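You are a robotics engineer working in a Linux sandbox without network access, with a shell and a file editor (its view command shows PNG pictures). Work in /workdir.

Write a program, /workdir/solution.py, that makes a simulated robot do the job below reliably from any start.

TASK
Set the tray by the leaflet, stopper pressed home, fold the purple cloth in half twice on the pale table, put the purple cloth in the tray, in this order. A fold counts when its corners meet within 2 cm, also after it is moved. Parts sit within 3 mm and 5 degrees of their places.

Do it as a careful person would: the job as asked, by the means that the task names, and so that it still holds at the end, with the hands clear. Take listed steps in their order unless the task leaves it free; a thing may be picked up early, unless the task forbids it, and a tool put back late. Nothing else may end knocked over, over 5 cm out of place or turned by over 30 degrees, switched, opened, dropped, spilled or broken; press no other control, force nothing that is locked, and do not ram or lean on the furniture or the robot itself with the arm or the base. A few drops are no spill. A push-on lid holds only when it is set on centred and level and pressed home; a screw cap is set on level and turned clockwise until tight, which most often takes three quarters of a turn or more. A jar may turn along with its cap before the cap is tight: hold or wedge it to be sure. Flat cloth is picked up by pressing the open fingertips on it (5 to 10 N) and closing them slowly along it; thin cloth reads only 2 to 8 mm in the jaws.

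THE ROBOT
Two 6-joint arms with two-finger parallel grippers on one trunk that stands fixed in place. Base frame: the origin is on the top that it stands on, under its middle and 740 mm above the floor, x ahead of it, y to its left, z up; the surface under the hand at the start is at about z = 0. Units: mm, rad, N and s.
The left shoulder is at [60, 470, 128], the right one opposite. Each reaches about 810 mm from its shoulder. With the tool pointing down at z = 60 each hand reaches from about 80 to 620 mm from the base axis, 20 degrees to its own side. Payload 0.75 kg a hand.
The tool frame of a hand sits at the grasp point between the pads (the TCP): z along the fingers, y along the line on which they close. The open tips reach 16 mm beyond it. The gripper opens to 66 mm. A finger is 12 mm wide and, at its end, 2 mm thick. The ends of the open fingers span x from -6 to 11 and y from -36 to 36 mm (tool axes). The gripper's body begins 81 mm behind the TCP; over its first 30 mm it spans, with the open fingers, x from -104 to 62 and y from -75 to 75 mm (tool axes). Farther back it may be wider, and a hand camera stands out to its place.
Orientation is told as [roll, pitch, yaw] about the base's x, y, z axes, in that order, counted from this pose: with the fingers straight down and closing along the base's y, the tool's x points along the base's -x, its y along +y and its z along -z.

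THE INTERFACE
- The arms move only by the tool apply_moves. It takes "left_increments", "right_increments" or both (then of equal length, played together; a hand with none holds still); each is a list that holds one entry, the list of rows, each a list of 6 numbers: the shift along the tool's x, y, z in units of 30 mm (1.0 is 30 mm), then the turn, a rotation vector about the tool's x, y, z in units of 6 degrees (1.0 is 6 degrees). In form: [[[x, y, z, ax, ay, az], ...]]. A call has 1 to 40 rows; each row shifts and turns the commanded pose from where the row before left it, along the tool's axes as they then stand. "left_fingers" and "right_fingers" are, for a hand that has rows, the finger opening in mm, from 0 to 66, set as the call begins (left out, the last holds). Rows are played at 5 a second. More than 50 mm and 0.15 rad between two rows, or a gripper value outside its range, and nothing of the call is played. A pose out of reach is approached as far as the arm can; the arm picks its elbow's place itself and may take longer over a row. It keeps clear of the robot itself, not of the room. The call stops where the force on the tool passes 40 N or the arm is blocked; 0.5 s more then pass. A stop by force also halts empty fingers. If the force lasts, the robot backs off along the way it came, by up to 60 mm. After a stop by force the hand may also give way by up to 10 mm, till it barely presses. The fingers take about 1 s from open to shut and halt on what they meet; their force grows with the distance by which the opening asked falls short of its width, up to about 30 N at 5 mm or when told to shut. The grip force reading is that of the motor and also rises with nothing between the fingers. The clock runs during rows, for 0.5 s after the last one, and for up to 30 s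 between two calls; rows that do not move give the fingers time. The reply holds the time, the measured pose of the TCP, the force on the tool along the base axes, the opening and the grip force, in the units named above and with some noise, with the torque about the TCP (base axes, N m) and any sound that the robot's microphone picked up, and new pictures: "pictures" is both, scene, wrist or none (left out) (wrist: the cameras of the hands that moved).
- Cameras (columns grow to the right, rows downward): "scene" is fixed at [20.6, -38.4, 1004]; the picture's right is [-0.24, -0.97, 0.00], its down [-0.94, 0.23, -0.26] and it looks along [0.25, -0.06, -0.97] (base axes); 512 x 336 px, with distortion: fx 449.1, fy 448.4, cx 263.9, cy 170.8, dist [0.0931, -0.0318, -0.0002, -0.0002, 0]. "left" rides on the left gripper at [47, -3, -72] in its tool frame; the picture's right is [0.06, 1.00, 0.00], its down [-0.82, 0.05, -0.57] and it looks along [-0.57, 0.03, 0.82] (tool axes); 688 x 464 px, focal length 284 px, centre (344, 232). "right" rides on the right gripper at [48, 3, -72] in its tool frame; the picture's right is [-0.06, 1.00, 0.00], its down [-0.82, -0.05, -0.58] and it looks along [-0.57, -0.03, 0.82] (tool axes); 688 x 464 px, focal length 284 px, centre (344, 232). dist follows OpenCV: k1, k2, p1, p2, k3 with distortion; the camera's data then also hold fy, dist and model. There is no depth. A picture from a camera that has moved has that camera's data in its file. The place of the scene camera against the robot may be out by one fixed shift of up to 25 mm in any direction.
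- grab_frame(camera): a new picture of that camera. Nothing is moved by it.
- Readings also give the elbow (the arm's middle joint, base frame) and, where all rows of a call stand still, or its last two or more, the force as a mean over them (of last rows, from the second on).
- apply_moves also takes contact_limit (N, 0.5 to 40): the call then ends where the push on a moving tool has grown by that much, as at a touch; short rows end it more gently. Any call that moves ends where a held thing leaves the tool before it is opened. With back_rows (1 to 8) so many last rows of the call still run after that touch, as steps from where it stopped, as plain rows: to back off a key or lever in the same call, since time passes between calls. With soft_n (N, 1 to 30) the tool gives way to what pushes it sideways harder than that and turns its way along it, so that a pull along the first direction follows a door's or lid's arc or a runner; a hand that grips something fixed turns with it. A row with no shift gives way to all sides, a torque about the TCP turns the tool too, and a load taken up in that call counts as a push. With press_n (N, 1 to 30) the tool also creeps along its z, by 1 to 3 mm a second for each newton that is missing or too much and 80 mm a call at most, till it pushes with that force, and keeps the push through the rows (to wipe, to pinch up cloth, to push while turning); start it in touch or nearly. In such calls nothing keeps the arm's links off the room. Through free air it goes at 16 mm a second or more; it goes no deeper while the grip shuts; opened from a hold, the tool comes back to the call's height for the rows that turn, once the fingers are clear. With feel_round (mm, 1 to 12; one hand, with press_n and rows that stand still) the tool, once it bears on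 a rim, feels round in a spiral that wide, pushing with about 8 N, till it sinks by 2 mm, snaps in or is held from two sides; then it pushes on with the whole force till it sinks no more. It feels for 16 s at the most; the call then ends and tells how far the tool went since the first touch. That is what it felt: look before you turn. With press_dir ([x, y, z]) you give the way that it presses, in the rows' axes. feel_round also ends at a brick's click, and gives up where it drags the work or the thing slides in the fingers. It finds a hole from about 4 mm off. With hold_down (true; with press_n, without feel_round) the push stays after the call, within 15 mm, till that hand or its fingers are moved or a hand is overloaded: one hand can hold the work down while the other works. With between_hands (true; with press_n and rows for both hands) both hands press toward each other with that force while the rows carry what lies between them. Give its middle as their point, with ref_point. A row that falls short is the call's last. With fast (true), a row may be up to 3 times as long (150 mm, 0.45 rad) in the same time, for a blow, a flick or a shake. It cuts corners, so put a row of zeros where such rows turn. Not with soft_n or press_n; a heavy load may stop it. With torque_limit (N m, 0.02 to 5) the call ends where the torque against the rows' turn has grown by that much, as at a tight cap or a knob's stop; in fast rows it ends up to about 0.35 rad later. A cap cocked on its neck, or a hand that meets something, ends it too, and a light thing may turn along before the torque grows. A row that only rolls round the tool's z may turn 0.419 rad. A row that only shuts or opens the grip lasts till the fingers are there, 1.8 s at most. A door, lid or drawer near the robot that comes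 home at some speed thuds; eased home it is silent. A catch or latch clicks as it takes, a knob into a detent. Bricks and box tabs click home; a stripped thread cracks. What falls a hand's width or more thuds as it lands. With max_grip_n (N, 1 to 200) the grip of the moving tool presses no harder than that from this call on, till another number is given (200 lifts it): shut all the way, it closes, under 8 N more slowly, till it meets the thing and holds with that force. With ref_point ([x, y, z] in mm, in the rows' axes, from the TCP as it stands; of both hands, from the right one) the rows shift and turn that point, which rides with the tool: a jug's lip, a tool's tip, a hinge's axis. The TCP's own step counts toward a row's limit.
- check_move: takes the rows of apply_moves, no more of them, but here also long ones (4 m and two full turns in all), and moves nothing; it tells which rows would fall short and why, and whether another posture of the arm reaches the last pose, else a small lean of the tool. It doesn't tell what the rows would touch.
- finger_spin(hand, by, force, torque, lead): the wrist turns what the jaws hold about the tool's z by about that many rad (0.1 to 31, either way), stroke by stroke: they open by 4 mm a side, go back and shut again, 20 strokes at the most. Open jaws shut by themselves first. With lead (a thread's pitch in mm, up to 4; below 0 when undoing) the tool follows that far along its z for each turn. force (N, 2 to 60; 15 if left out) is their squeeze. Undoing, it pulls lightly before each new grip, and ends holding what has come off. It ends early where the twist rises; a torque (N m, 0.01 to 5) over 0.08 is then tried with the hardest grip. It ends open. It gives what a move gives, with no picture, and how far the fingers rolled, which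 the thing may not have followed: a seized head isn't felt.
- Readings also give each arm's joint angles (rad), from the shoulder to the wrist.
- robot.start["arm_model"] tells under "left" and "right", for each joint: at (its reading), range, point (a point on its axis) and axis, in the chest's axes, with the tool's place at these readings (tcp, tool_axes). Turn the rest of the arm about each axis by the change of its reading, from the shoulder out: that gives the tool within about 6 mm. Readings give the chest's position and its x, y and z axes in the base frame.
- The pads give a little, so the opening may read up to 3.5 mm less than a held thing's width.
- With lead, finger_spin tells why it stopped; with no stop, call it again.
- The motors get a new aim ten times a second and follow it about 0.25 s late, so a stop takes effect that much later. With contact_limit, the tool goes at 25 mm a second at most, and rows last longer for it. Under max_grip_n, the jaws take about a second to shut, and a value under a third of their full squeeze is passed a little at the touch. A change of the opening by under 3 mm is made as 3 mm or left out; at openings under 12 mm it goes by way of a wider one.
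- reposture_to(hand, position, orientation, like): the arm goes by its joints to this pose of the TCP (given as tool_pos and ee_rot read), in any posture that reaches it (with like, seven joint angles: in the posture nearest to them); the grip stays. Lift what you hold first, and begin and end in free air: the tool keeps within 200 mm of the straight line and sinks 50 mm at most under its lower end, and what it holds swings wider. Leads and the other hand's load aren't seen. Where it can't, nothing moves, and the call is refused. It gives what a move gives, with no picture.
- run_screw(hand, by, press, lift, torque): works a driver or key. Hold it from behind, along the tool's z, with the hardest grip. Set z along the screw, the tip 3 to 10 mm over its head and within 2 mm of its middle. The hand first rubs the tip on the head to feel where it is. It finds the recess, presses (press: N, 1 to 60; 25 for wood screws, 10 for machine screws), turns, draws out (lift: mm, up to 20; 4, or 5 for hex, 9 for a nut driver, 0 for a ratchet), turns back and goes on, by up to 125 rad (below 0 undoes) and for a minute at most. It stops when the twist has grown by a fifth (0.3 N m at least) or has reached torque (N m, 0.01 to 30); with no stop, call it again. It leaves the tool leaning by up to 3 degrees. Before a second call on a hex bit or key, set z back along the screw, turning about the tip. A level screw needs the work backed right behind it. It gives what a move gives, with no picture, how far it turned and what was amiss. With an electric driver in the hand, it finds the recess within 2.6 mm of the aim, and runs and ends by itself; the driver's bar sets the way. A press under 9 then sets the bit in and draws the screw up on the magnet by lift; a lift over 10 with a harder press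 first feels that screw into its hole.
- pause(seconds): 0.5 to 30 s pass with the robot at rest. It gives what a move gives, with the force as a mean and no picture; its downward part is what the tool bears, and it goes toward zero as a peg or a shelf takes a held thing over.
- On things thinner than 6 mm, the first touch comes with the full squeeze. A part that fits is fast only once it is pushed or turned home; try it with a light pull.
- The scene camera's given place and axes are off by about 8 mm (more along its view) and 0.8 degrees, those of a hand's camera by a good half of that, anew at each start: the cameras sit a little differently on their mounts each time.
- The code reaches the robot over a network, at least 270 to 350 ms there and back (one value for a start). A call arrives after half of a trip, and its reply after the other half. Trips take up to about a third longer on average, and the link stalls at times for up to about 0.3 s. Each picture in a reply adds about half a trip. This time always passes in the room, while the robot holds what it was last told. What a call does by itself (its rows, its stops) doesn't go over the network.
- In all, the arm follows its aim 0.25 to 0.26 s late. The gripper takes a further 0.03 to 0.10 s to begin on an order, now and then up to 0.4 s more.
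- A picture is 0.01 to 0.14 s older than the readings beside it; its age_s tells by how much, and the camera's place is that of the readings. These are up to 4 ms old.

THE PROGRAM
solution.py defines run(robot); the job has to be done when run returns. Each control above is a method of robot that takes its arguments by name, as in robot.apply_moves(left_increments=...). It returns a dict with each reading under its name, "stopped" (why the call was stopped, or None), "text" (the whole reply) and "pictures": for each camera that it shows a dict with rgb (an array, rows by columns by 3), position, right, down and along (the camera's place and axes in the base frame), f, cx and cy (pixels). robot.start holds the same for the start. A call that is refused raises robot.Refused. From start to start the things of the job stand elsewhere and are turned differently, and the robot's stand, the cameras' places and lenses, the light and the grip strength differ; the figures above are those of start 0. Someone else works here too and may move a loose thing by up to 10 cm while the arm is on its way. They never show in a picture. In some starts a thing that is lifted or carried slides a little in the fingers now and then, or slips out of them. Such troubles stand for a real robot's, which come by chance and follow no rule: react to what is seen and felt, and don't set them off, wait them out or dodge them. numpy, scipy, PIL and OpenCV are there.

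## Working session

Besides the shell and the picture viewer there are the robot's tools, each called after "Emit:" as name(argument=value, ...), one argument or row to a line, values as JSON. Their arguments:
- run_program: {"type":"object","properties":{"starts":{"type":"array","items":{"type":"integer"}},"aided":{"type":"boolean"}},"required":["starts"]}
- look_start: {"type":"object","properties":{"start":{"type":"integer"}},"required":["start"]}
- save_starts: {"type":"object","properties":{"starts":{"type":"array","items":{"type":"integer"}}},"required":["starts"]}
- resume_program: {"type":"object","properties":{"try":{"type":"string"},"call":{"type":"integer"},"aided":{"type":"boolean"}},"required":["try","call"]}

Start 0 reads:
clock: 0.0
left_tool_pos: [352.1, 41.4, 209.3]
left_ee_rot: [0.014, 0.009, 0.0]
left_wrist_force: [0.3, -0.6, -0.1]
left_ft_torque: [0.0, 0.03, 0.0]
left_opening: 65.9
left_finger_force: 0.1
left_joint angles: [0.972, 0.675, 0.0, 0.611, 0.0, 1.873, 0.972]
left_elbow: [192.1, 277.0, 325.1]
right_tool_pos: [373.1, -247.4, 211.9]
right_ee_rot: [-0.007, 0.01, 0.0]
right_wrist_force: [-0.4, 0.3, 0.6]
right_ft_torque: [-0.01, 0.01, -0.01]
right_opening: 65.9
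right_finger_force: 0.0
right_joint angles: [0.618, 0.093, 0.0, 1.511, 0.0, 1.552, 0.616]
right_elbow: [131.1, -419.9, 421.0]
chest position: [-0.0, -0.1, 127.7]
chest axes: [[1.0, 0.0, 0.0], [0.0, 1.0, 0.0], [0.0, 0.0, 1.0]]
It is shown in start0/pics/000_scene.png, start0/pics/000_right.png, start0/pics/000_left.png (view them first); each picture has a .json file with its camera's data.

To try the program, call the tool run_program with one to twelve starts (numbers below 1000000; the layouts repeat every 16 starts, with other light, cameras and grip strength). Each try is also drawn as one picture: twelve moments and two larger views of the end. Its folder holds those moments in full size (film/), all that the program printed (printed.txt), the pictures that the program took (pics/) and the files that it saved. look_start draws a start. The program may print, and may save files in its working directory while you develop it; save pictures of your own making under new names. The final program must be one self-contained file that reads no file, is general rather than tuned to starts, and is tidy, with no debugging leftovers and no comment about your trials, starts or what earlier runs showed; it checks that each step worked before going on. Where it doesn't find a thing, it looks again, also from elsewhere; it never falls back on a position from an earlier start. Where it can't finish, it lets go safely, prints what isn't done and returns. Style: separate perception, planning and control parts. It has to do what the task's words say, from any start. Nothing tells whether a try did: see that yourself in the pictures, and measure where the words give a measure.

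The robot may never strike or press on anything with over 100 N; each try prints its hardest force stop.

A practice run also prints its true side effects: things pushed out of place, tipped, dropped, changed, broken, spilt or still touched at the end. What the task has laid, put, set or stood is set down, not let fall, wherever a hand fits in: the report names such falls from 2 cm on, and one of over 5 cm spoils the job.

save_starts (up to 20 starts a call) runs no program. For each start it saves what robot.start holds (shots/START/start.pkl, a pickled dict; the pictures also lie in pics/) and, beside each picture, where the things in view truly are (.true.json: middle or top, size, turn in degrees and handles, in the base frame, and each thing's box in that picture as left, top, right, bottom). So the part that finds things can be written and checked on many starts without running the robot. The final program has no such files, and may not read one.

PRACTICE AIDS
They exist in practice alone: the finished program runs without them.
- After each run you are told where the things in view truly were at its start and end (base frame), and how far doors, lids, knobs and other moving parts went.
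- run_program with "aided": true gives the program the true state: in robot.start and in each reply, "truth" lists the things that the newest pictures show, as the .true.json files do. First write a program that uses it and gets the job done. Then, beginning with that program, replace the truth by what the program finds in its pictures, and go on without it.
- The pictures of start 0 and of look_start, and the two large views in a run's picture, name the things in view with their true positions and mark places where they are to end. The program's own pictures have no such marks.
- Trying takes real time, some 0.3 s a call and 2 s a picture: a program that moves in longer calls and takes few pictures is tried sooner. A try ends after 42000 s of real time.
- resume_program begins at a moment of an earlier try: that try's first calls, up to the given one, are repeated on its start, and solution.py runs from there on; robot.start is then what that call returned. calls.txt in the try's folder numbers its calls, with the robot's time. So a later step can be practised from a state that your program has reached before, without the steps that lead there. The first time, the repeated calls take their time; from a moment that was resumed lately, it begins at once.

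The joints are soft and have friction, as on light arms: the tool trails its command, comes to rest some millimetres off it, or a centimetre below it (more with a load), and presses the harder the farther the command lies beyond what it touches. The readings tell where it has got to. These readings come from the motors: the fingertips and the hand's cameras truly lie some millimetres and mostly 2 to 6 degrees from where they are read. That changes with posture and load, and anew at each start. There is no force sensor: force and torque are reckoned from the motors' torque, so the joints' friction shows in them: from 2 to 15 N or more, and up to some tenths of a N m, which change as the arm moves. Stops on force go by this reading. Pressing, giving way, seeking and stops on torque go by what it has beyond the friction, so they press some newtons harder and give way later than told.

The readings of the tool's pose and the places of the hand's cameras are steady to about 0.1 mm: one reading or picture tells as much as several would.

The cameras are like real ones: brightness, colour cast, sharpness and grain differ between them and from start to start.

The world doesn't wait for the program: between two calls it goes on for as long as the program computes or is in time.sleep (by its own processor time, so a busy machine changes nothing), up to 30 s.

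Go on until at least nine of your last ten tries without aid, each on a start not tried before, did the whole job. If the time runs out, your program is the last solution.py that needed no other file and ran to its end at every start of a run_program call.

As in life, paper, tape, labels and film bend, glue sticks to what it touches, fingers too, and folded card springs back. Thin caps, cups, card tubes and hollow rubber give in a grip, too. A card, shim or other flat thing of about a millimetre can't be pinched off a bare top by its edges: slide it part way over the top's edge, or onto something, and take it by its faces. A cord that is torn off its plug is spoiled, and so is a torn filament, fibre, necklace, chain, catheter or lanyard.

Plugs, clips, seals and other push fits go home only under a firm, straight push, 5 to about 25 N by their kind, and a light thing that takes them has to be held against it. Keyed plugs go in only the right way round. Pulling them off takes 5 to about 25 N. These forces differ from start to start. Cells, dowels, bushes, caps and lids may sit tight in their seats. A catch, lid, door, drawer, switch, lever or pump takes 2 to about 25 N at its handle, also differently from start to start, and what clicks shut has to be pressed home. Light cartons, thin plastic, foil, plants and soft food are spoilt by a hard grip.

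```bash
cd /workdir; ls -laR . | head -50; cat start0/pics/*.json; nproc; free -g; python3 -c "import cv2, scipy, numpy; print(cv2.__version__, scipy.__version__, numpy.__version__)"
```

```text
.:
total 16
drwxr-xr-x  4 agent agent 4096 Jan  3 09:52 .
drwxr-xr-x 22 root  root  4096 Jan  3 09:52 ..
drwxr-xr-x  2 agent agent 4096 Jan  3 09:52 pics
drwxr-xr-x  3 agent agent 4096 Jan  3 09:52 start0

./pics:
total 8
drwxr-xr-x 2 agent agent 4096 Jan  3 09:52 .
drwxr-xr-x 4 agent agent 4096 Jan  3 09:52 ..

./start0:
total 12
drwxr-xr-x 3 agent agent 4096 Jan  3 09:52 .
drwxr-xr-x 4 agent agent 4096 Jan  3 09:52 ..
drwxr-xr-x 2 agent agent 4096 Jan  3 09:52 pics

./start0/pics:
total 1084
drwxr-xr-x 2 agent agent   4096 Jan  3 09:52 .
drwxr-xr-x 3 agent agent   4096 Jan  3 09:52 ..
-rw-r--r-- 1 agent agent    192 Jan  1  1970 000_left.json
-rw-r--r-- 1 agent agent 446515 Jan  1  1970 000_left.png
-rw-r--r-- 1 agent agent    197 Jan  1  1970 000_right.json
-rw-r--r-- 1 agent agent 396450 Jan  1  1970 000_right.png
-rw-r--r-- 1 agent agent    275 Jan  1  1970 000_scene.json
-rw-r--r-- 1 agent agent 240929 Jan  1  1970 000_scene.png
{"position": [305.2, 37.7, 281.6], "right": [-0.0598, 0.9981, 0.0145], "down": [0.8209, 0.041, 0.5696], "along": [0.5679, 0.046, -0.8218], "f": 284.2, "cx": 344.0, "cy": 232.0, "age_s": 0.039}{"position": [326.0, -244.3, 282.8], "right": [0.0592, 0.9982, -0.0085], "down": [0.8216, -0.0439, 0.5684], "along": [0.567, -0.0406, -0.8227], "f": 284.2, "cx": 344.0, "cy": 232.0, "age_s": 0.024}{"position": [20.6, -38.4, 1004.0], "right": [-0.2427, -0.9701, 0.0], "down": [-0.9367, 0.2344, -0.2602], "along": [0.2524, -0.0632, -0.9656], "f": 449.1, "cx": 263.9, "cy": 170.8, "fy": 448.4, "dist": [0.0931, -0.0318, -0.0002, -0.0002, 0], "model": "radial", "age_s":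 0.07}2
               total        used        free      shared  buff/cache   available
Mem:               3           0           3           0           0           3
Swap:              0           0           0
4.12.0 1.16.1 2.3.5
```

View /workdir/start0/pics/000_scene.png

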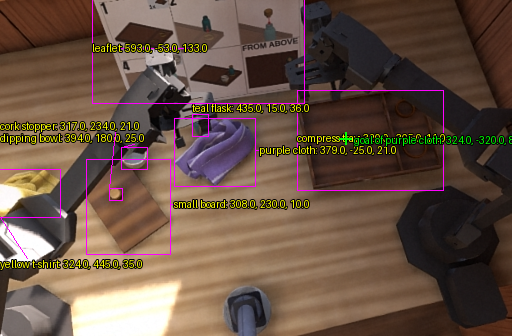

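View /workdir/start0/pics/000_right.png

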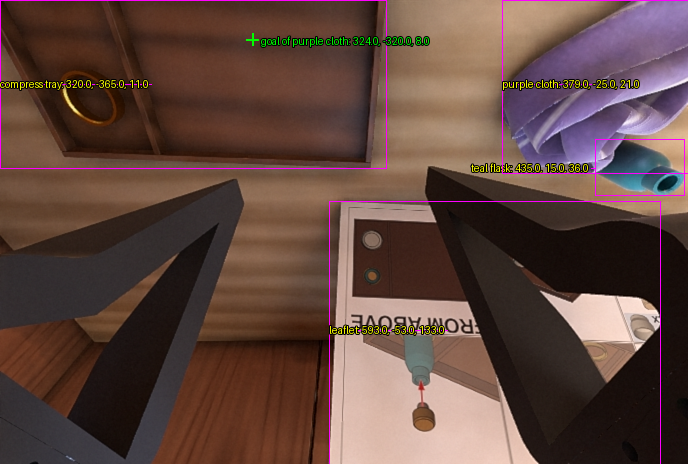

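View /workdir/start0/pics/000_left.png

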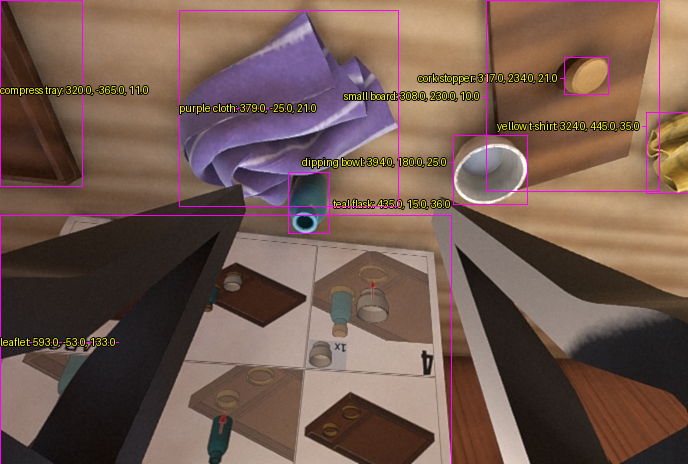

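Emit:
save_starts(
  starts=[0,1,2,3,4,5,6,7,8,9,10,11,12,13,14,15],
)

```text
shots/0: start.pkl, pics/000_scene.true.json, pics/000_right.true.json, pics/000_left.true.json
shots/1: start.pkl, pics/000_scene.true.json, pics/000_right.true.json, pics/000_left.true.json
shots/2: start.pkl, pics/000_scene.true.json, pics/000_right.true.json, pics/000_left.true.json
shots/3: start.pkl, pics/000_scene.true.json, pics/000_right.true.json, pics/000_left.true.json
shots/4: start.pkl, pics/000_scene.true.json, pics/000_right.true.json, pics/000_left.true.json
shots/5: start.pkl, pics/000_scene.true.json, pics/000_right.true.json, pics/000_left.true.json
shots/6: start.pkl, pics/000_scene.true.json, pics/000_right.true.json, pics/000_left.true.json
shots/7: start.pkl, pics/000_scene.true.json, pics/000_right.true.json, pics/000_left.true.json
shots/8: start.pkl, pics/000_scene.true.json, pics/000_right.true.json, pics/000_left.true.json
shots/9: start.pkl, pics/000_scene.true.json, pics/000_right.true.json, pics/000_left.true.json
shots/10: start.pkl, pics/000_scene.true.json, pics/000_right.true.json, pics/000_left.true.json
shots/11: start.pkl, pics/000_scene.true.json, pics/000_right.true.json, pics/000_left.true.json
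shots/12: start.pkl, pics/000_scene.true.json, pics/000_right.true.json, pics/000_left.true.json
shots/13: start.pkl, pics/000_scene.true.json, pics/000_right.true.json, pics/000_left.true.json
shots/14: start.pkl, pics/000_scene.true.json, pics/000_right.true.json, pics/000_left.true.json
shots/15: start.pkl, pics/000_scene.true.json, pics/000_right.true.json, pics/000_left.true.json
```

```bash
cd /workdir; ls shots/0 shots/0/pics; cat shots/0/pics/000_scene.true.json; python3 -c "
import pickle,pprint
d=pickle.load(open('shots/0/start.pkl','rb'))
for k,v in d.items():
    if k=='pictures':
        for c,p in v.items(): print(c,{a:(b if a!='rgb' else b.shape) for a,b in p.items()})
    else: print(k,':',v)
"
```

```text
shots/0:
pics
start.pkl

shots/0/pics:
000_left.json
000_left.png
000_left.true.json
000_right.json
000_right.png
000_right.true.json
000_scene.json
000_scene.png
000_scene.true.json
{"time_s": 0.0, "things": [{"name": "compress tray", "centre": [320.0, -365.0, 11.0], "size": [300.0, 210.0, 22.0], "yaw": -94.0, "tilt": 0, "foot_top_z": [0.0, 22.0], "box": [297, 90, 443, 190]}, {"name": "teal flask", "centre": [435.0, 15.0, 36.0], "size": [36.0, 36.0, 72.0], "yaw": 173.0, "tilt": 0, "foot_top_z": [0.0, 72.0], "box": [192, 114, 208, 136]}, {"name": "dipping bowl", "centre": [394.0, 180.0, 25.0], "size": [58.0, 58.0, 42.0], "yaw": 92.0, "tilt": 12, "foot_top_z": [-3.0, 54.0], "box": [121, 147, 147, 169]}, {"name": "cork stopper", "centre": [317.0, 234.0, 21.0], "size": [25.0, 25.0, 22.0], "yaw": -66.0, "tilt": 0, "foot_top_z": [10.0, 33.0], "box": [109, 188, 122, 200]}, {"name": "purple cloth", "centre": [379.0, -25.0, 21.0], "corners": [[286.0, 13.0, 11.0], [365.0, -100.0, 5.0], [445.0, -55.0, 3.0], [369.0, 97.0, 2.0]], "top_z": 65.0, "own_corners": [[407.0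, 13.0, 3.0], [388.0, -100.0, 1.0], [336.0, 37.0, 21.0], [369.0, 97.0, 2.0]], "lies_open": 0.22, "box": [174, 118, 255, 186]}, {"name": "pale table", "top": [335.0, -60.0, 0.0], "size": [1250.0, 810.0], "yaw": -90.0}, {"name": "tray", "top": [324.0, -320.0, 8.0], "size": [198.0, 198.0], "yaw": -94.0}, {"name": "leaflet", "centre": [593.0, -53.0, 133.0], "size": [420.0, 193.0, 265.0], "yaw": -95.0, "tilt": 0, "foot_top_z": [0.0, 265.0], "box": [92, -3, 304, 103]}, {"name": "small board", "centre": [308.0, 230.0, 10.0], "size": [120.0, 220.0, 20.0], "yaw": -66.0, "tilt": 0, "foot_top_z": [0.0, 20.0], "box": [86, 159, 170, 254]}, {"name": "yellow t-shirt", "centre": [324.0, 445.0, 35.0], "corners": [[231.0, 511.0, 3.0], [295.0, 351.0, 2.0], [412.0, 381.0, 26.0], [353.0, 539.0, 2.0]], "top_z": 122.0, "own_corners": [[263.0, 443.0, 2.0], [320.0, 448.0, 1.0], [357.0, 352.0, 1.0], [280.0, 516.0, 1.0]], "lies_open": 0.19, "neck": [407.0, 431.0, 2.0], "box": [-5, 169, 60, 217]}]}stopped : None
text : clock: 0.0
left_tool_pos: [352.1, 41.4, 209.3]
left_ee_rot: [0.014, 0.009, 0.0]
left_wrist_force: [0.3, -0.6, -0.1]
left_ft_torque: [0.0, 0.03, 0.0]
left_opening: 65.9
left_finger_force: 0.1
left_joint angles: [0.972, 0.675, 0.0, 0.611, 0.0, 1.873, 0.972]
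left_elbow: [192.1, 277.0, 325.1]
right_tool_pos: [373.1, -247.4, 211.9]
right_ee_rot: [-0.007, 0.01, 0.0]
right_wrist_force: [-0.4, 0.3, 0.6]
right_ft_torque: [-0.01, 0.01, -0.01]
right_opening: 65.9
right_finger_force: 0.0
right_joint angles: [0.618, 0.093, 0.0, 1.511, 0.0, 1.552, 0.616]
right_elbow: [131.1, -419.9, 421.0]
chest position: [-0.0, -0.1, 127.7]
chest axes: [[1.0, 0.0, 0.0], [0.0, 1.0, 0.0], [0.0, 0.0, 1.0]]
clock : 0.0
left_tool_pos : [352.1, 41.4, 209.3]
left_ee_rot : [0.014, 0.009, 0.0]
left_wrist_force : [0.3, -0.6, -0.1]
left_ft_torque : [0.0, 0.03, 0.0]
left_opening : 65.9
left_finger_force : 0.1
left_joint angles : [0.972, 0.675, 0.0, 0.611, 0.0, 1.873, 0.972]
left_elbow : [192.1, 277.0, 325.1]
right_tool_pos : [373.1, -247.4, 211.9]
right_ee_rot : [-0.007, 0.01, 0.0]
right_wrist_force : [-0.4, 0.3, 0.6]
right_ft_torque : [-0.01, 0.01, -0.01]
right_opening : 65.9
right_finger_force : 0.0
right_joint angles : [0.618, 0.093, 0.0, 1.511, 0.0, 1.552, 0.616]
right_elbow : [131.1, -419.9, 421.0]
chest position : [-0.0, -0.1, 127.7]
chest axes : [[1.0, 0.0, 0.0], [0.0, 1.0, 0.0], [0.0, 0.0, 1.0]]
scene {'position': array([  20.6,  -38.4, 1004. ]), 'right': array([-0.2427, -0.9701,  0.    ]), 'down': array([-0.9367,  0.2344, -0.2602]), 'along': array([ 0.2524, -0.0632, -0.9656]), 'f': 449.1, 'cx': 263.9, 'cy': 170.8, 'fy': 448.4, 'dist': array([ 0.0931, -0.0318, -0.0002, -0.0002,  0.    ]), 'model': 'radial', 'age_s': 0.07, 'rgb': (336, 512, 3)}
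right {'position': array([ 326. , -244.3,  282.8]), 'right': array([ 0.0592,  0.9982, -0.0085]), 'down': array([ 0.8216, -0.0439,  0.5684]), 'along': array([ 0.567 , -0.0406, -0.8227]), 'f': 284.2, 'cx': 344.0, 'cy': 232.0, 'age_s': 0.024, 'rgb': (464, 688, 3)}
left {'position': array([305.2,  37.7, 281.6]), 'right': array([-0.0598,  0.9981,  0.0145]), 'down': array([0.8209, 0.041 , 0.5696]), 'along': array([ 0.5679,  0.046 , -0.8218]), 'f': 284.2, 'cx': 344.0, 'cy': 232.0, 'age_s': 0.039, 'rgb': (464, 688, 3)}
arm_model : {'left': {'at': [0.97285, 0.67544, 0.0, 0.61156, -0.00017, 1.87204, 0.97145], 'range': [[-3.05433, 3.05433], [-1.81514, 1.22173], [0.0, 0.0], [0.03491, 3.10669], [-3.05433, 3.05433], [-1.8326, 2.19911], [-3.05433, 3.05433]], 'point': [[60.0, 470.0, -48.0], [60.0, 470.0, 0.0], [60.0, 470.0, 0.0], [191.8, 276.6, 196.9], [299.9, 117.9, 252.9], [353.9, 38.6, 280.9], [352.9, 40.1, 176.2]], 'axis': [[0.0, 0.0, -1.0], [0.8264, 0.563, 0.0], [0.0, 0.0, 0.0], [0.8264, 0.563, 0.0], [-0.5405, 0.7934, -0.28], [0.8264, 0.563, 0.0001], [0.0098, -0.0145, 0.9998]], 'slides': [False, False, False, False, False, False, False], 'tcp': [352.0, 41.5, 81.2], 'tool_axes': [[-1.0, 0.0004, 0.009], [0.0005, 0.9999, 0.0145], [-0.009, 0.0145, -0.9999]]}, 'right': {'at': [0.6175, 0.09233, 0.0, 1.51093, 0.00035, 1.55195, 0.61645], 'range': [[-3.05433, 3.05433], [-1.81514, 1.22173], [0.0, 0.0], [0.03491, 3.10669], [-3.05433, 3.05433], [-1.8326, 2.19911], [-3.05433, 3.05433]], 'point': [[60.0, -470.0, -48.0], [60.0, -470.0, 0.0], [60.0, -470.0, 0.0], [130.9, -419.6, 293.3], [293.9, -303.9, 286.8], [375.4, -246.0, 283.6], [374.2, -246.8, 178.8]], 'axis': [[0.0, 0.0, 1.0], [-0.5791, 0.8153, 0.0], [0.0, 0.0, 0.0], [-0.5791, 0.8153, 0.0], [0.8149, 0.5788, -0.0324], [-0.579, 0.8153, 0.0003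], [-0.0113, -0.0076, -0.9999]], 'slides': [False, False, False, False, False, False, False], 'tcp': [373.2, -247.5, 83.8], 'tool_axes': [[-0.9999, -0.0003, 0.0105], [-0.0004, 1.0, -0.0076], [-0.0105, -0.0076, -0.9999]]}}
```

```bash
cd /workdir; mkdir -p v; cat > mont.py <<'E'
import sys,cv2,numpy as np
def mont(ims,cols,scale=1.0,labels=None):
    ims=[cv2.resize(i,None,fx=scale,fy=scale,interpolation=cv2.INTER_CUBIC if scale>1 else cv2.INTER_AREA) if scale!=1 else i.copy() for i in ims]
    h=max(i.shape[0] for i in ims);w=max(i.shape[1] for i in ims)
    rows=(len(ims)+cols-1)//cols
    out=np.zeros((rows*h,cols*w,3),np.uint8)
    for k,i in enumerate(ims):
        if labels: cv2.putText(i,str(labels[k]),(5,20),0,0.6,(0,255,0),2)
        out[(k//cols)*h:(k//cols)*h+i.shape[0],(k%cols)*w:(k%cols)*w+i.shape[1]]=i
    return out
if __name__=='__main__':
    out,cols,scale=sys.argv[1],int(sys.argv[2]),float(sys.argv[3])
    fs=sys.argv[4:]
    cv2.imwrite(out,mont([cv2.imread(f) for f in fs],cols,scale,[f.split('/')[-1][:-4] for f in fs]))
E
python3 -c "
import pickle,cv2
from mont import mont
for n,r in enumerate([range(0,8),range(8,16)]):
    ims=[pickle.load(open(f'shots/{i}/start.pkl','rb'))['pictures']['scene']['rgb'][:,:,::-1] for i in r]
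    cv2.imwrite(f'v/scenes{n}.png',mont(ims,3,1.25,list(r)))
"
```

```text
(no output)
```

View /workdir/v/scenes0.png

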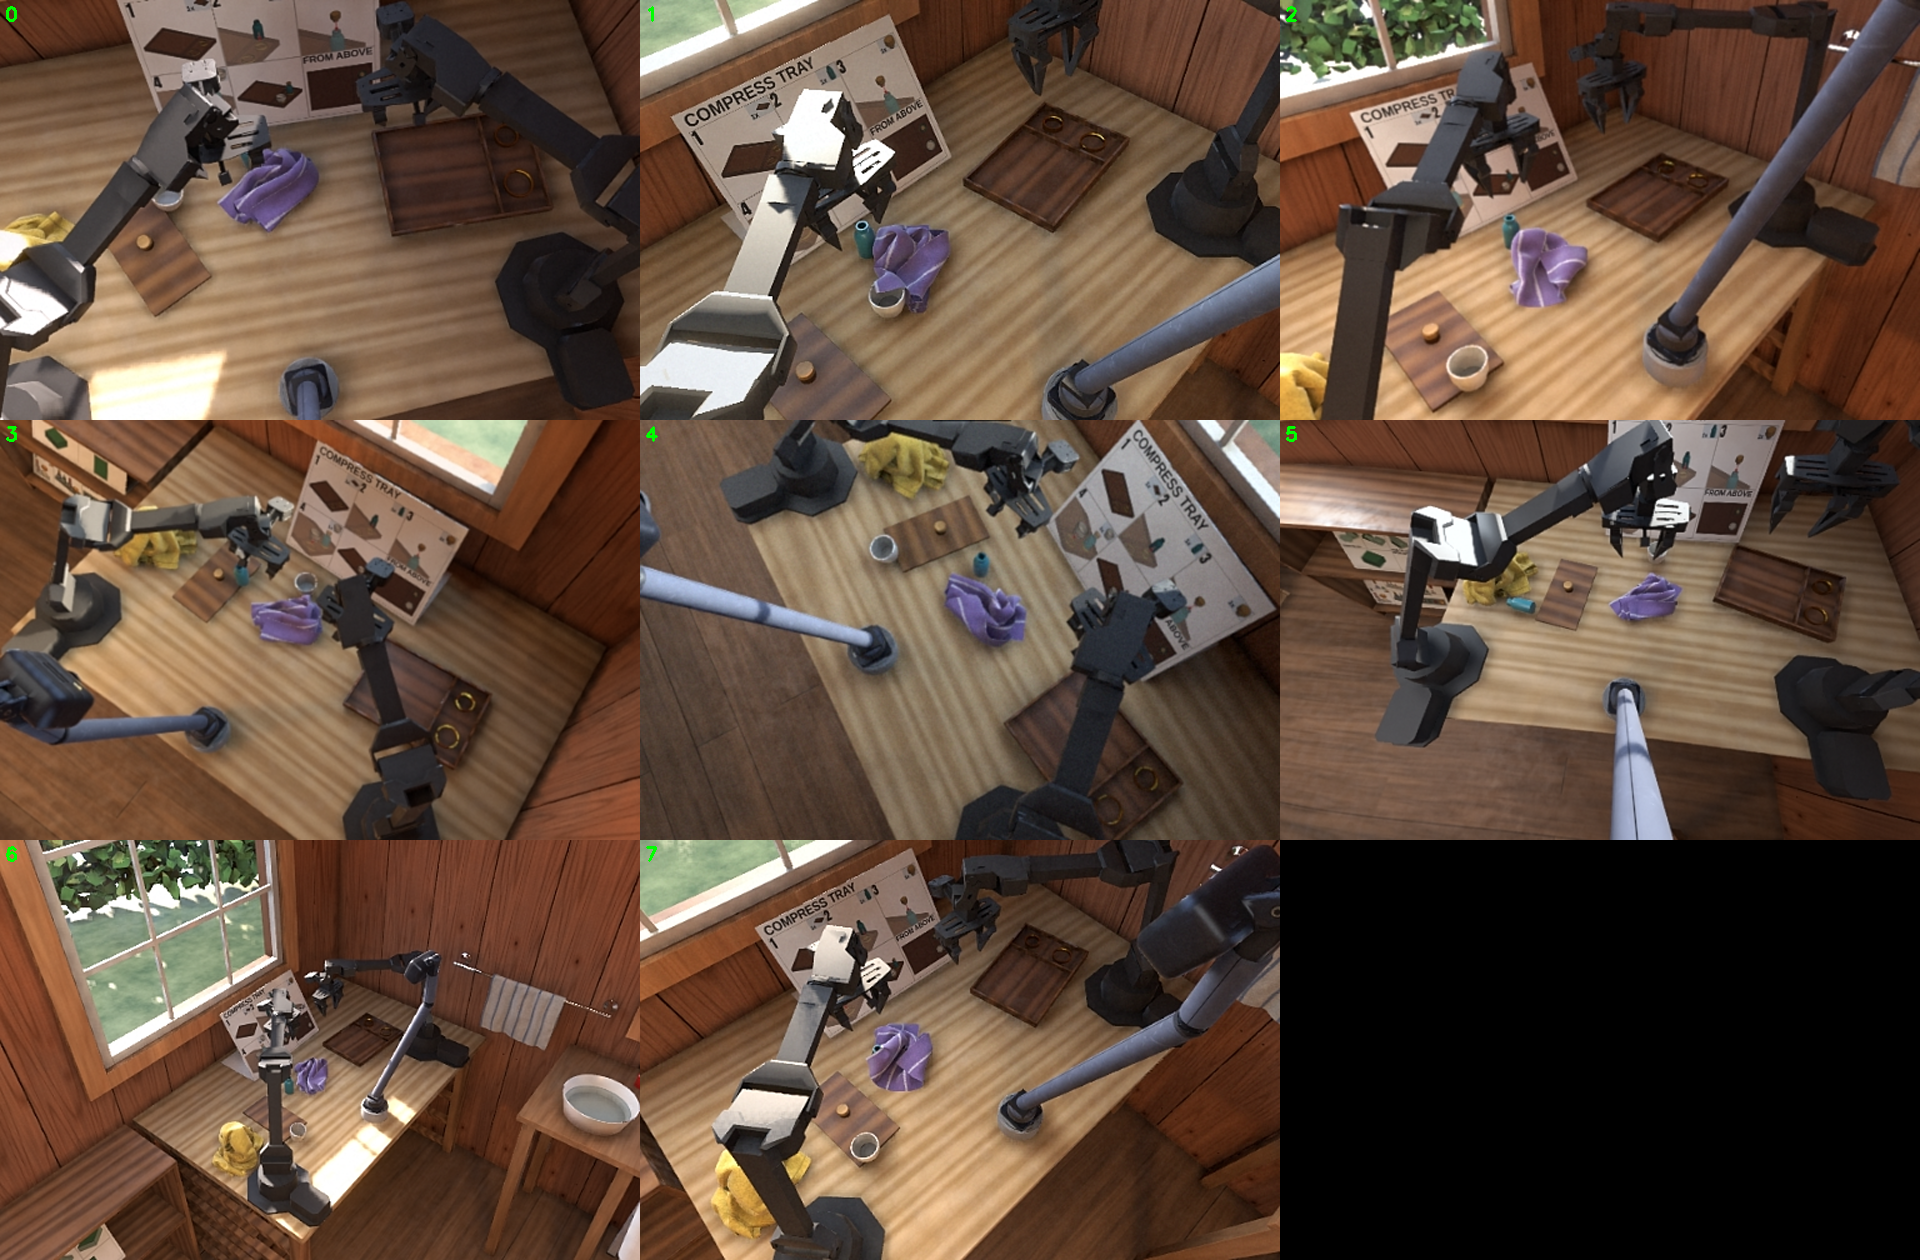

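View /workdir/v/scenes1.png

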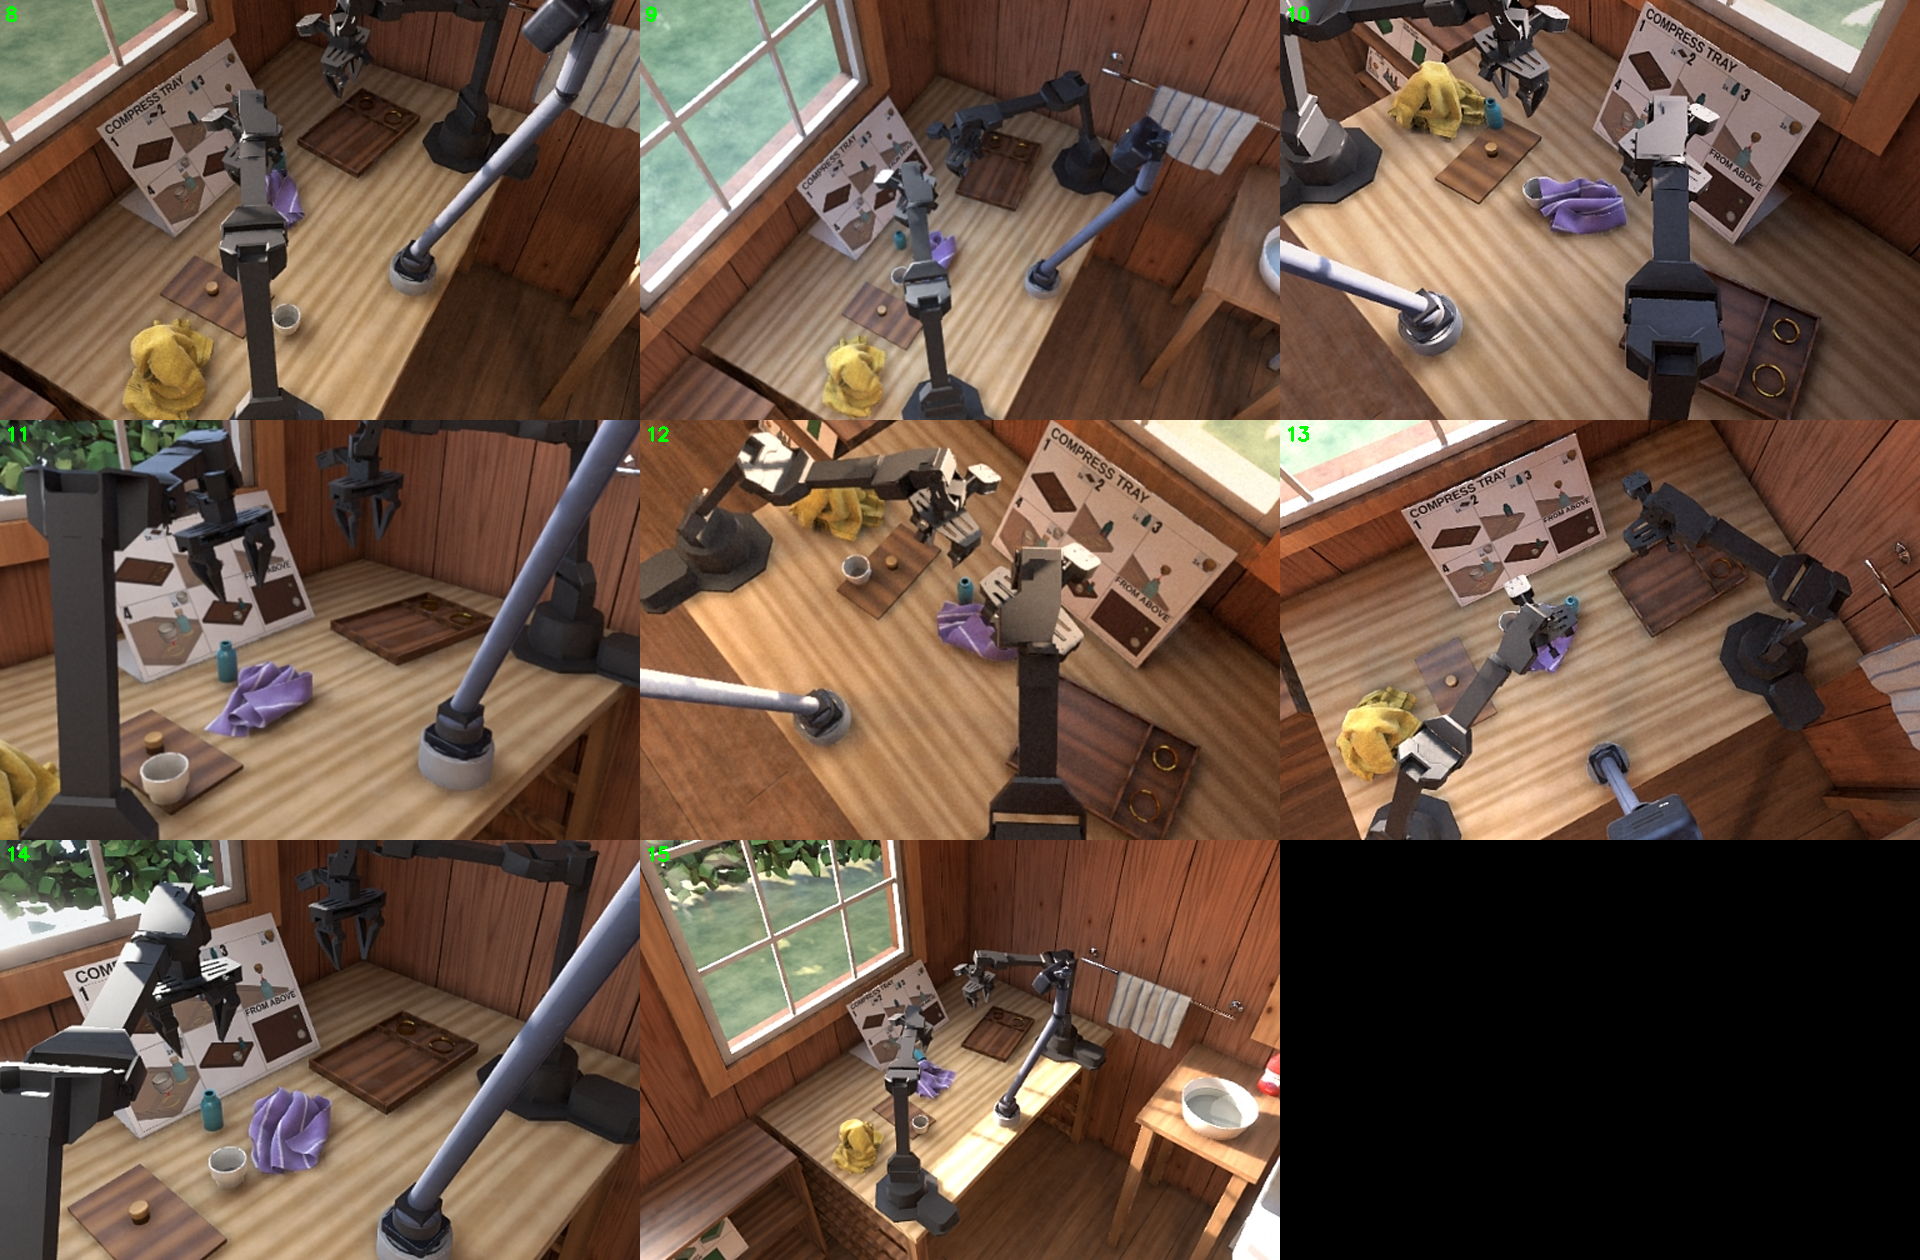

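```bash
cd /workdir; python3 -c "
import json,pickle
for i in range(16):
    T={}
    for c in ['scene','left','right']:
        for t in json.load(open(f'shots/{i}/pics/000_{c}.true.json'))['things']: T[t['name']]=t
    d=pickle.load(open(f'shots/{i}/start.pkl','rb'))
    print('==',i,d['left_tool_pos'],d['right_tool_pos'],d['pictures']['scene']['position'],d['arm_model']['left']['point'][1],d['arm_model']['right']['point'][1],d['chest position'])
    for n,t in T.items():
        t.pop('box',0);t.pop('name');t.pop('corners',0)
        print('  ',n,*[(str(v).replace('.0','') if k in('centre','size','top') else f'{k}={v}'.replace('.0','')) for k,v in t.items() if k not in ('own_corners','neck')])
"
```

```text
== 0 [352.1, 41.4, 209.3] [373.1, -247.4, 211.9] [  20.6  -38.4 1004. ] [60.0, 470.0, 0.0] [60.0, -470.0, 0.0] [-0.0, -0.1, 127.7]
   compress tray [320, -365, 11] [300, 210, 22] yaw=-94 tilt=0 foot_top_z=[0, 22]
   teal flask [435, 15, 36] [36, 36, 72] yaw=173 tilt=0 foot_top_z=[0, 72]
   dipping bowl [394, 180, 25] [58, 58, 42] yaw=92 tilt=12 foot_top_z=[-3, 54]
   cork stopper [317, 234, 21] [25, 25, 22] yaw=-66 tilt=0 foot_top_z=[10, 33]
   purple cloth [379, -25, 21] top_z=65 lies_open=0.22
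   pale table [335, -60, 0] [1250, 810] yaw=-90
   tray [324, -320, 8] [198, 198] yaw=-94
   leaflet [593, -53, 133] [420, 193, 265] yaw=-95 tilt=0 foot_top_z=[0, 265]
   small board [308, 230, 10] [120, 220, 20] yaw=-66 tilt=0 foot_top_z=[0, 20]
   yellow t-shirt [324, 445, 35] top_z=122 lies_open=0.19
== 1 [343.2, 89.5, 211.0] [270.8, -229.3, 334.5] [-149.4  340.5  796.4] [60.0, 470.0, 0.0] [60.0, -470.0, 0.0] [-0.0, -0.0, 128.1]
   compress tray [357, -372, 11] [300, 210, 22] yaw=-82 tilt=0 foot_top_z=[0, 22]
   teal flask [449, 25, 36] [36, 36, 72] yaw=4 tilt=0 foot_top_z=[0, 72]
   dipping bowl [330, 74, 21] [58, 58, 42] yaw=-16 tilt=0 foot_top_z=[0, 42]
   cork stopper [321, 239, 21] [25, 25, 22] yaw=-88 tilt=0 foot_top_z=[10, 33]
   purple cloth [376, -6, 21] top_z=75 lies_open=0.23
   pale table [335, -60, 0] [1250, 810] yaw=-90
   tray [351, -327, 8] [198, 198] yaw=-82
   small board [311, 238, 10] [120, 220, 20] yaw=-88 tilt=0 foot_top_z=[0, 20]
   leaflet [615, -41, 133] [420, 193, 265] yaw=-91 tilt=0 foot_top_z=[0, 265]
   yellow t-shirt [324, 445, 35] top_z=122 lies_open=0.19
== 2 [352.2, 39.0, 209.2] [346.8, -234.6, 233.4] [-265.1  444.1  650.9] [60.0, 470.0, 0.0] [60.0, -470.0, 0.0] [0.0, 0.1, 128.0]
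   compress tray [313, -361, 11] [300, 210, 22] yaw=-87 tilt=0 foot_top_z=[0, 22]
   teal flask [424, -4, 36] [36, 36, 72] yaw=23 tilt=0 foot_top_z=[0, 72]
   dipping bowl [205, 243, 29] [58, 58, 42] yaw=-119 tilt=0 foot_top_z=[8, 50]
   cork stopper [318, 243, 21] [25, 25, 22] yaw=-94 tilt=0 foot_top_z=[10, 33]
   purple cloth [326, -6, 20] top_z=72 lies_open=0.26
   pale table [335, -60, 0] [1250, 810] yaw=-90
   tray [311, -317, 8] [198, 198] yaw=-87
   small board [308, 243, 10] [120, 220, 20] yaw=-94 tilt=0 foot_top_z=[0, 20]
   leaflet [615, -70, 133] [420, 193, 265] yaw=-92 tilt=0 foot_top_z=[0, 265]
   yellow t-shirt [323, 445, 35] top_z=122 lies_open=0.19
== 3 [343.8, 84.1, 209.6] [293.2, -198.4, 294.1] [-114.6 -388.6 1323.3] [60.0, 470.0, 0.0] [60.0, -470.0, 0.0] [-0.0, -0.1, 128.0]
   compress tray [347, -368, 11] [300, 210, 22] yaw=-87 tilt=0 foot_top_z=[0, 22]
   teal flask [365, 183, 44] [36, 36, 72] yaw=147 tilt=0 foot_top_z=[8, 80]
   dipping bowl [443, 32, 21] [58, 58, 42] yaw=80 tilt=0 foot_top_z=[0, 42]
   cork stopper [338, 238, 21] [25, 25, 22] yaw=-93 tilt=0 foot_top_z=[10, 33]
   purple cloth [350, 4, 19] top_z=60 lies_open=0.23
   pale table [335, -60, 0] [1250, 810] yaw=-90
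   tray [344, -323, 8] [198, 198] yaw=-87
   small board [328, 239, 10] [120, 220, 20] yaw=-93 tilt=0 foot_top_z=[0, 20]
   leaflet [616, -51, 133] [420, 193, 265] yaw=-92 tilt=0 foot_top_z=[0, 265]
   yellow t-shirt [323, 445, 35] top_z=122 lies_open=0.19
== 4 [351.0, 46.5, 210.2] [328.3, -259.3, 253.5] [  26.2 -355.7 1054.1] [60.0, 470.0, 0.0] [60.0, -470.0, 0.0] [-0.1, 0.1, 128.0]
   compress tray [292, -400, 11] [300, 210, 22] yaw=-82 tilt=0 foot_top_z=[0, 22]
   teal flask [297, 60, 36] [36, 36, 72] yaw=-54 tilt=0 foot_top_z=[0, 72]
   dipping bowl [127, 196, 26] [58, 58, 42] yaw=51 tilt=15 foot_top_z=[-5, 56]
   cork stopper [263, 190, 21] [25, 25, 22] yaw=-94 tilt=0 foot_top_z=[10, 33]
   purple cloth [261, -40, 18] top_z=63 lies_open=0.24
   pale table [285, -110, 0] [1250, 810] yaw=-90
   tray [285, -355, 8] [198, 198] yaw=-82
   small board [253, 191, 10] [120, 220, 20] yaw=-94 tilt=0 foot_top_z=[0, 20]
   leaflet [573, -126, 133] [420, 193, 265] yaw=-93 tilt=0 foot_top_z=[0, 265]
   yellow t-shirt [273, 395, 35] top_z=122 lies_open=0.19
== 5 [290.1, 2.6, 209.5] [315.2, -275.6, 265.8] [-90.9   7.4 609.5] [60.0, 470.0, 0.0] [60.0, -470.0, 0.0] [-0.0, 0.0, 127.9]
   compress tray [355, -409, 11] [300, 210, 22] yaw=-110 tilt=0 foot_top_z=[0, 22]
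   teal flask [234, 309, 18] [36, 36, 72] yaw=-9 tilt=90 foot_top_z=[-3, 38]
   dipping bowl [447, -65, 21] [58, 58, 42] yaw=-150 tilt=0 foot_top_z=[0, 42]
   cork stopper [306, 185, 21] [25, 25, 22] yaw=-99 tilt=0 foot_top_z=[10, 33]
   purple cloth [298, -55, 18] top_z=62 lies_open=0.24
   pale table [335, -110, 0] [1250, 810] yaw=-90
   tray [370, -367, 8] [198, 198] yaw=-110
   small board [296, 187, 10] [120, 220, 20] yaw=-99 tilt=0 foot_top_z=[0, 20]
   leaflet [620, -110, 133] [420, 193, 265] yaw=-90 tilt=0 foot_top_z=[0, 265]
   yellow t-shirt [323, 395, 34] top_z=122 lies_open=0.19
== 6 [338.6, 104.6, 252.8] [368.2, -198.6, 211.5] [-795.  1272.7 1512.4] [60.0, 470.0, 0.0] [60.0, -470.0, 0.0] [0.1, 0.1, 127.7]
   compress tray [289, -339, 11] [300, 210, 22] yaw=-94 tilt=0 foot_top_z=[0, 22]
   teal flask [332, 104, 36] [36, 36, 72] yaw=133 tilt=0 foot_top_z=[0, 72]
   dipping bowl [150, 269, 25] [58, 58, 42] yaw=61 tilt=12 foot_top_z=[-4, 54]
   cork stopper [290, 248, 21] [25, 25, 22] yaw=-93 tilt=0 foot_top_z=[10, 33]
   purple cloth [324, -19, 17] top_z=56 lies_open=0.25
   pale table [285, -60, 0] [1250, 810] yaw=-90
   tray [293, -294, 8] [198, 198] yaw=-94
   leaflet [578, -62, 133] [420, 193, 265] yaw=-89 tilt=0 foot_top_z=[0, 265]
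   small board [280, 248, 10] [120, 220, 20] yaw=-93 tilt=0 foot_top_z=[0, 20]
   yellow t-shirt [274, 445, 35] top_z=122 lies_open=0.19
== 7 [326.4, 138.5, 211.9] [324.3, -142.1, 210.8] [-191.   313.6  915.8] [60.0, 470.0, 0.0] [60.0, -470.0, 0.0] [-0.0, 0.0, 127.9]
   compress tray [285, -337, 11] [300, 210, 22] yaw=-76 tilt=0 foot_top_z=[0, 22]
   teal flask [334, 143, 36] [36, 36, 72] yaw=156 tilt=0 foot_top_z=[0, 72]
   dipping bowl [170, 300, 29] [58, 58, 42] yaw=126 tilt=0 foot_top_z=[8, 50]
   cork stopper [282, 287, 21] [25, 25, 22] yaw=-84 tilt=0 foot_top_z=[10, 33]
   purple cloth [329, 91, 20] top_z=84 lies_open=0.28
   pale table [285, -10, 0] [1250, 810] yaw=-90
   tray [274, -294, 8] [198, 198] yaw=-76
   small board [272, 286, 10] [120, 220, 20] yaw=-84 tilt=0 foot_top_z=[0, 20]
   leaflet [574, -13, 133] [420, 193, 265] yaw=-91 tilt=0 foot_top_z=[0, 265]
   yellow t-shirt [274, 495, 35] top_z=122 lies_open=0.19
== 8 [345.3, 79.1, 210.4] [289.4, -204.5, 293.8] [-174.8  709.6 1042.9] [60.0, 470.0, 0.0] [60.0, -470.0, 0.0] [0.0, -0.1, 127.9]
   compress tray [332, -377, 11] [300, 210, 22] yaw=-99 tilt=0 foot_top_z=[0, 22]
   teal flask [454, -149, 36] [36, 36, 72] yaw=-117 tilt=0 foot_top_z=[0, 72]
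   dipping bowl [176, 245, 21] [58, 58, 42] yaw=144 tilt=0 foot_top_z=[0, 42]
   cork stopper [359, 259, 21] [25, 25, 22] yaw=-89 tilt=0 foot_top_z=[10, 33]
   purple cloth [405, -44, 20] top_z=63 lies_open=0.24
   pale table [335, -60, 0] [1250, 810] yaw=-90
   tray [339, -332, 8] [198, 198] yaw=-99
   small board [349, 259, 10] [120, 220, 20] yaw=-89 tilt=0 foot_top_z=[0, 20]
   leaflet [614, -38, 133] [420, 193, 265] yaw=-94 tilt=0 foot_top_z=[0, 265]
   yellow t-shirt [323, 445, 35] top_z=122 lies_open=0.19
== 9 [338.4, 105.8, 247.6] [329.7, -128.8, 211.5] [-192.1  781.  1491.4] [60.0, 470.0, 0.0] [60.0, -470.0, 0.0] [0.2, -0.0, 128.1]
   compress tray [312, -330, 11] [300, 210, 22] yaw=-82 tilt=0 foot_top_z=[0, 22]
   teal flask [441, 89, 36] [36, 36, 72] yaw=-48 tilt=0 foot_top_z=[0, 72]
   dipping bowl [367, 196, 21] [58, 58, 42] yaw=93 tilt=0 foot_top_z=[0, 42]
   cork stopper [361, 308, 21] [25, 25, 22] yaw=-90 tilt=0 foot_top_z=[10, 33]
   purple cloth [333, 76, 19] top_z=61 lies_open=0.22
   pale table [335, -10, 0] [1250, 810] yaw=-90
   tray [306, -286, 8] [198, 198] yaw=-82
   small board [351, 308, 10] [120, 220, 20] yaw=-90 tilt=0 foot_top_z=[0, 20]
   leaflet [617, -13, 133] [420, 193, 265] yaw=-93 tilt=0 foot_top_z=[0, 265]
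   yellow t-shirt [324, 495, 35] top_z=122 lies_open=0.19
== 10 [334.7, 117.9, 259.9] [377.9, -179.4, 211.1] [ -70.9 -516.5  940.5] [60.0, 470.0, 0.0] [60.0, -470.0, 0.0] [-0.1, 0.1, 128.0]
   compress tray [357, -367, 11] [300, 210, 22] yaw=-71 tilt=0 foot_top_z=[0, 22]
   teal flask [387, 315, 44] [36, 36, 72] yaw=-94 tilt=0 foot_top_z=[8, 80]
   dipping bowl [319, 86, 21] [58, 58, 42] yaw=-27 tilt=0 foot_top_z=[0, 42]
   cork stopper [326, 250, 21] [25, 25, 22] yaw=-77 tilt=0 foot_top_z=[10, 33]
   purple cloth [381, -8, 21] top_z=59 lies_open=0.21
   pale table [335, -60, 0] [1250, 810] yaw=-90
   tray [343, -324, 8] [198, 198] yaw=-71
   small board [317, 247, 10] [120, 220, 20] yaw=-77 tilt=0 foot_top_z=[0, 20]
   leaflet [625, -62, 133] [420, 193, 265] yaw=-92 tilt=0 foot_top_z=[0, 265]
   yellow t-shirt [324, 445, 35] top_z=122 lies_open=0.19
== 11 [333.9, 118.6, 211.8] [315.1, -161.2, 246.2] [-325.4  576.5  497.9] [60.0, 470.0, 0.0] [60.0, -470.0, 0.0] [-0.1, -0.0, 128.1]
   compress tray [328, -339, 11] [300, 210, 22] yaw=-98 tilt=0 foot_top_z=[0, 22]
   teal flask [430, 79, 36] [36, 36, 72] yaw=-140 tilt=0 foot_top_z=[0, 72]
   dipping bowl [225, 319, 29] [58, 58, 42] yaw=-139 tilt=0 foot_top_z=[8, 50]
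   cork stopper [318, 284, 21] [25, 25, 22] yaw=-85 tilt=0 foot_top_z=[10, 33]
   purple cloth [321, 78, 18] top_z=57 lies_open=0.24
   pale table [335, -10, 0] [1250, 810] yaw=-90
   tray [334, -294, 8] [198, 198] yaw=-98
   small board [308, 284, 10] [120, 220, 20] yaw=-85 tilt=0 foot_top_z=[0, 20]
   leaflet [611, -11, 133] [420, 193, 265] yaw=-89 tilt=0 foot_top_z=[0, 265]
   yellow t-shirt [323, 495, 35] top_z=122 lies_open=0.19
== 12 [353.2, 32.5, 209.7] [281.5, -215.6, 325.8] [  15.  -415.6 1030.8] [60.0, 470.0, 0.0] [60.0, -470.0, 0.0] [-0.1, -0.0, 128.0]
   compress tray [351, -408, 11] [300, 210, 22] yaw=-72 tilt=0 foot_top_z=[0, 22]
   teal flask [387, 21, 36] [36, 36, 72] yaw=102 tilt=0 foot_top_z=[0, 72]
   dipping bowl [246, 214, 29] [58, 58, 42] yaw=7 tilt=0 foot_top_z=[8, 50]
   cork stopper [317, 187, 21] [25, 25, 22] yaw=-79 tilt=0 foot_top_z=[10, 33]
   purple cloth [371, -74, 19] top_z=62 lies_open=0.24
   pale table [335, -110, 0] [1250, 810] yaw=-90
   tray [337, -365, 8] [198, 198] yaw=-72
   small board [307, 185, 10] [120, 220, 20] yaw=-79 tilt=0 foot_top_z=[0, 20]
   leaflet [624, -122, 133] [420, 193, 265] yaw=-88 tilt=0 foot_top_z=[0, 265]
   yellow t-shirt [323, 395, 35] top_z=122 lies_open=0.19
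== 13 [290.3, 8.8, 210.3] [357.1, -308.5, 254.3] [ -48.1   28.1 1367.9] [60.0, 470.0, 0.0] [60.0, -470.0, 0.0] [0.1, -0.0, 127.9]
   compress tray [342, -385, 11] [300, 210, 22] yaw=-85 tilt=0 foot_top_z=[0, 22]
   teal flask [389, -100, 36] [36, 36, 72] yaw=-127 tilt=0 foot_top_z=[0, 72]
   dipping bowl [417, 54, 21] [58, 58, 42] yaw=-152 tilt=0 foot_top_z=[0, 42]
   cork stopper [354, 244, 21] [25, 25, 22] yaw=-88 tilt=0 foot_top_z=[10, 33]
   purple cloth [362, -15, 20] top_z=67 lies_open=0.24
   pale table [335, -60, 0] [1250, 810] yaw=-90
   tray [339, -340, 8] [198, 198] yaw=-85
   small board [344, 244, 10] [120, 220, 20] yaw=-88 tilt=0 foot_top_z=[0, 20]
   leaflet [620, -60, 133] [420, 193, 265] yaw=-90 tilt=0 foot_top_z=[0, 265]
== 14 [346.7, 74.7, 232.5] [345.9, -236.0, 262.7] [-269.2  431.1  648.1] [60.0, 470.0, 0.0] [60.0, -470.0, 0.0] [-0.1, -0.0, 128.1]
   compress tray [312, -353, 11] [300, 210, 22] yaw=-91 tilt=0 foot_top_z=[0, 22]
   teal flask [415, 35, 36] [36, 36, 72] yaw=-99 tilt=0 foot_top_z=[0, 72]
   dipping bowl [291, 94, 21] [58, 58, 42] yaw=-151 tilt=0 foot_top_z=[0, 42]
   cork stopper [314, 234, 21] [25, 25, 22] yaw=-88 tilt=0 foot_top_z=[10, 33]
   purple cloth [311, -47, 20] top_z=62 lies_open=0.25
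   pale table [285, -60, 0] [1250, 810] yaw=-90
   tray [313, -308, 8] [198, 198] yaw=-91
   small board [304, 233, 10] [120, 220, 20] yaw=-88 tilt=0 foot_top_z=[0, 20]
   leaflet [558, -69, 133] [420, 193, 265] yaw=-93 tilt=0 foot_top_z=[0, 265]
   yellow t-shirt [273, 445, 35] top_z=122 lies_open=0.19
== 15 [334.8, 115.7, 211.2] [291.7, -201.6, 276.9] [-771.7 1151.3 1577.9] [60.0, 470.0, 0.0] [60.0, -470.0, 0.0] [0.2, 0.1, 128.0]
   compress tray [310, -362, 11] [300, 210, 22] yaw=-79 tilt=0 foot_top_z=[0, 22]
   teal flask [472, -31, 17] [36, 36, 72] yaw=67 tilt=91 foot_top_z=[-6, 41]
   dipping bowl [206, 246, 29] [58, 58, 42] yaw=-36 tilt=0 foot_top_z=[8, 50]
   cork stopper [314, 233, 21] [25, 25, 22] yaw=-93 tilt=0 foot_top_z=[10, 33]
   purple cloth [367, 41, 19] top_z=58 lies_open=0.31
   pale table [335, -60, 0] [1250, 810] yaw=-90
   tray [301, -318, 8] [198, 198] yaw=-79
   small board [304, 233, 10] [120, 220, 20] yaw=-93 tilt=0 foot_top_z=[0, 20]
   yellow t-shirt [323, 445, 35] top_z=122 lies_open=0.19
   leaflet [634, -87, 133] [420, 193, 265] yaw=-90 tilt=0 foot_top_z=[0, 265]
```

```bash
cd /workdir; python3 -c "
import pickle,cv2
from mont import mont
L=lambda i,c:pickle.load(open(f'shots/{i}/start.pkl','rb'))['pictures'][c]['rgb'][:,:,::-1]
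a=cv2.resize(L(12,'scene')[0:210,260:500],None,fx=4,fy=4,interpolation=cv2.INTER_CUBIC)
b=cv2.resize(L(13,'scene')[0:160,80:290],None,fx=4.5,fy=4.5,interpolation=cv2.INTER_CUBIC)
cv2.imwrite('v/a.png',mont([a,b],2))
ims=[cv2.rotate(L(i,c),cv2.ROTATE_180) for i,c in [(7,'right'),(6,'right'),(5,'left'),(4,'left')]]
cv2.imwrite('v/b.png',mont(ims,2,1.3))
"
```

```text
(no output)
```

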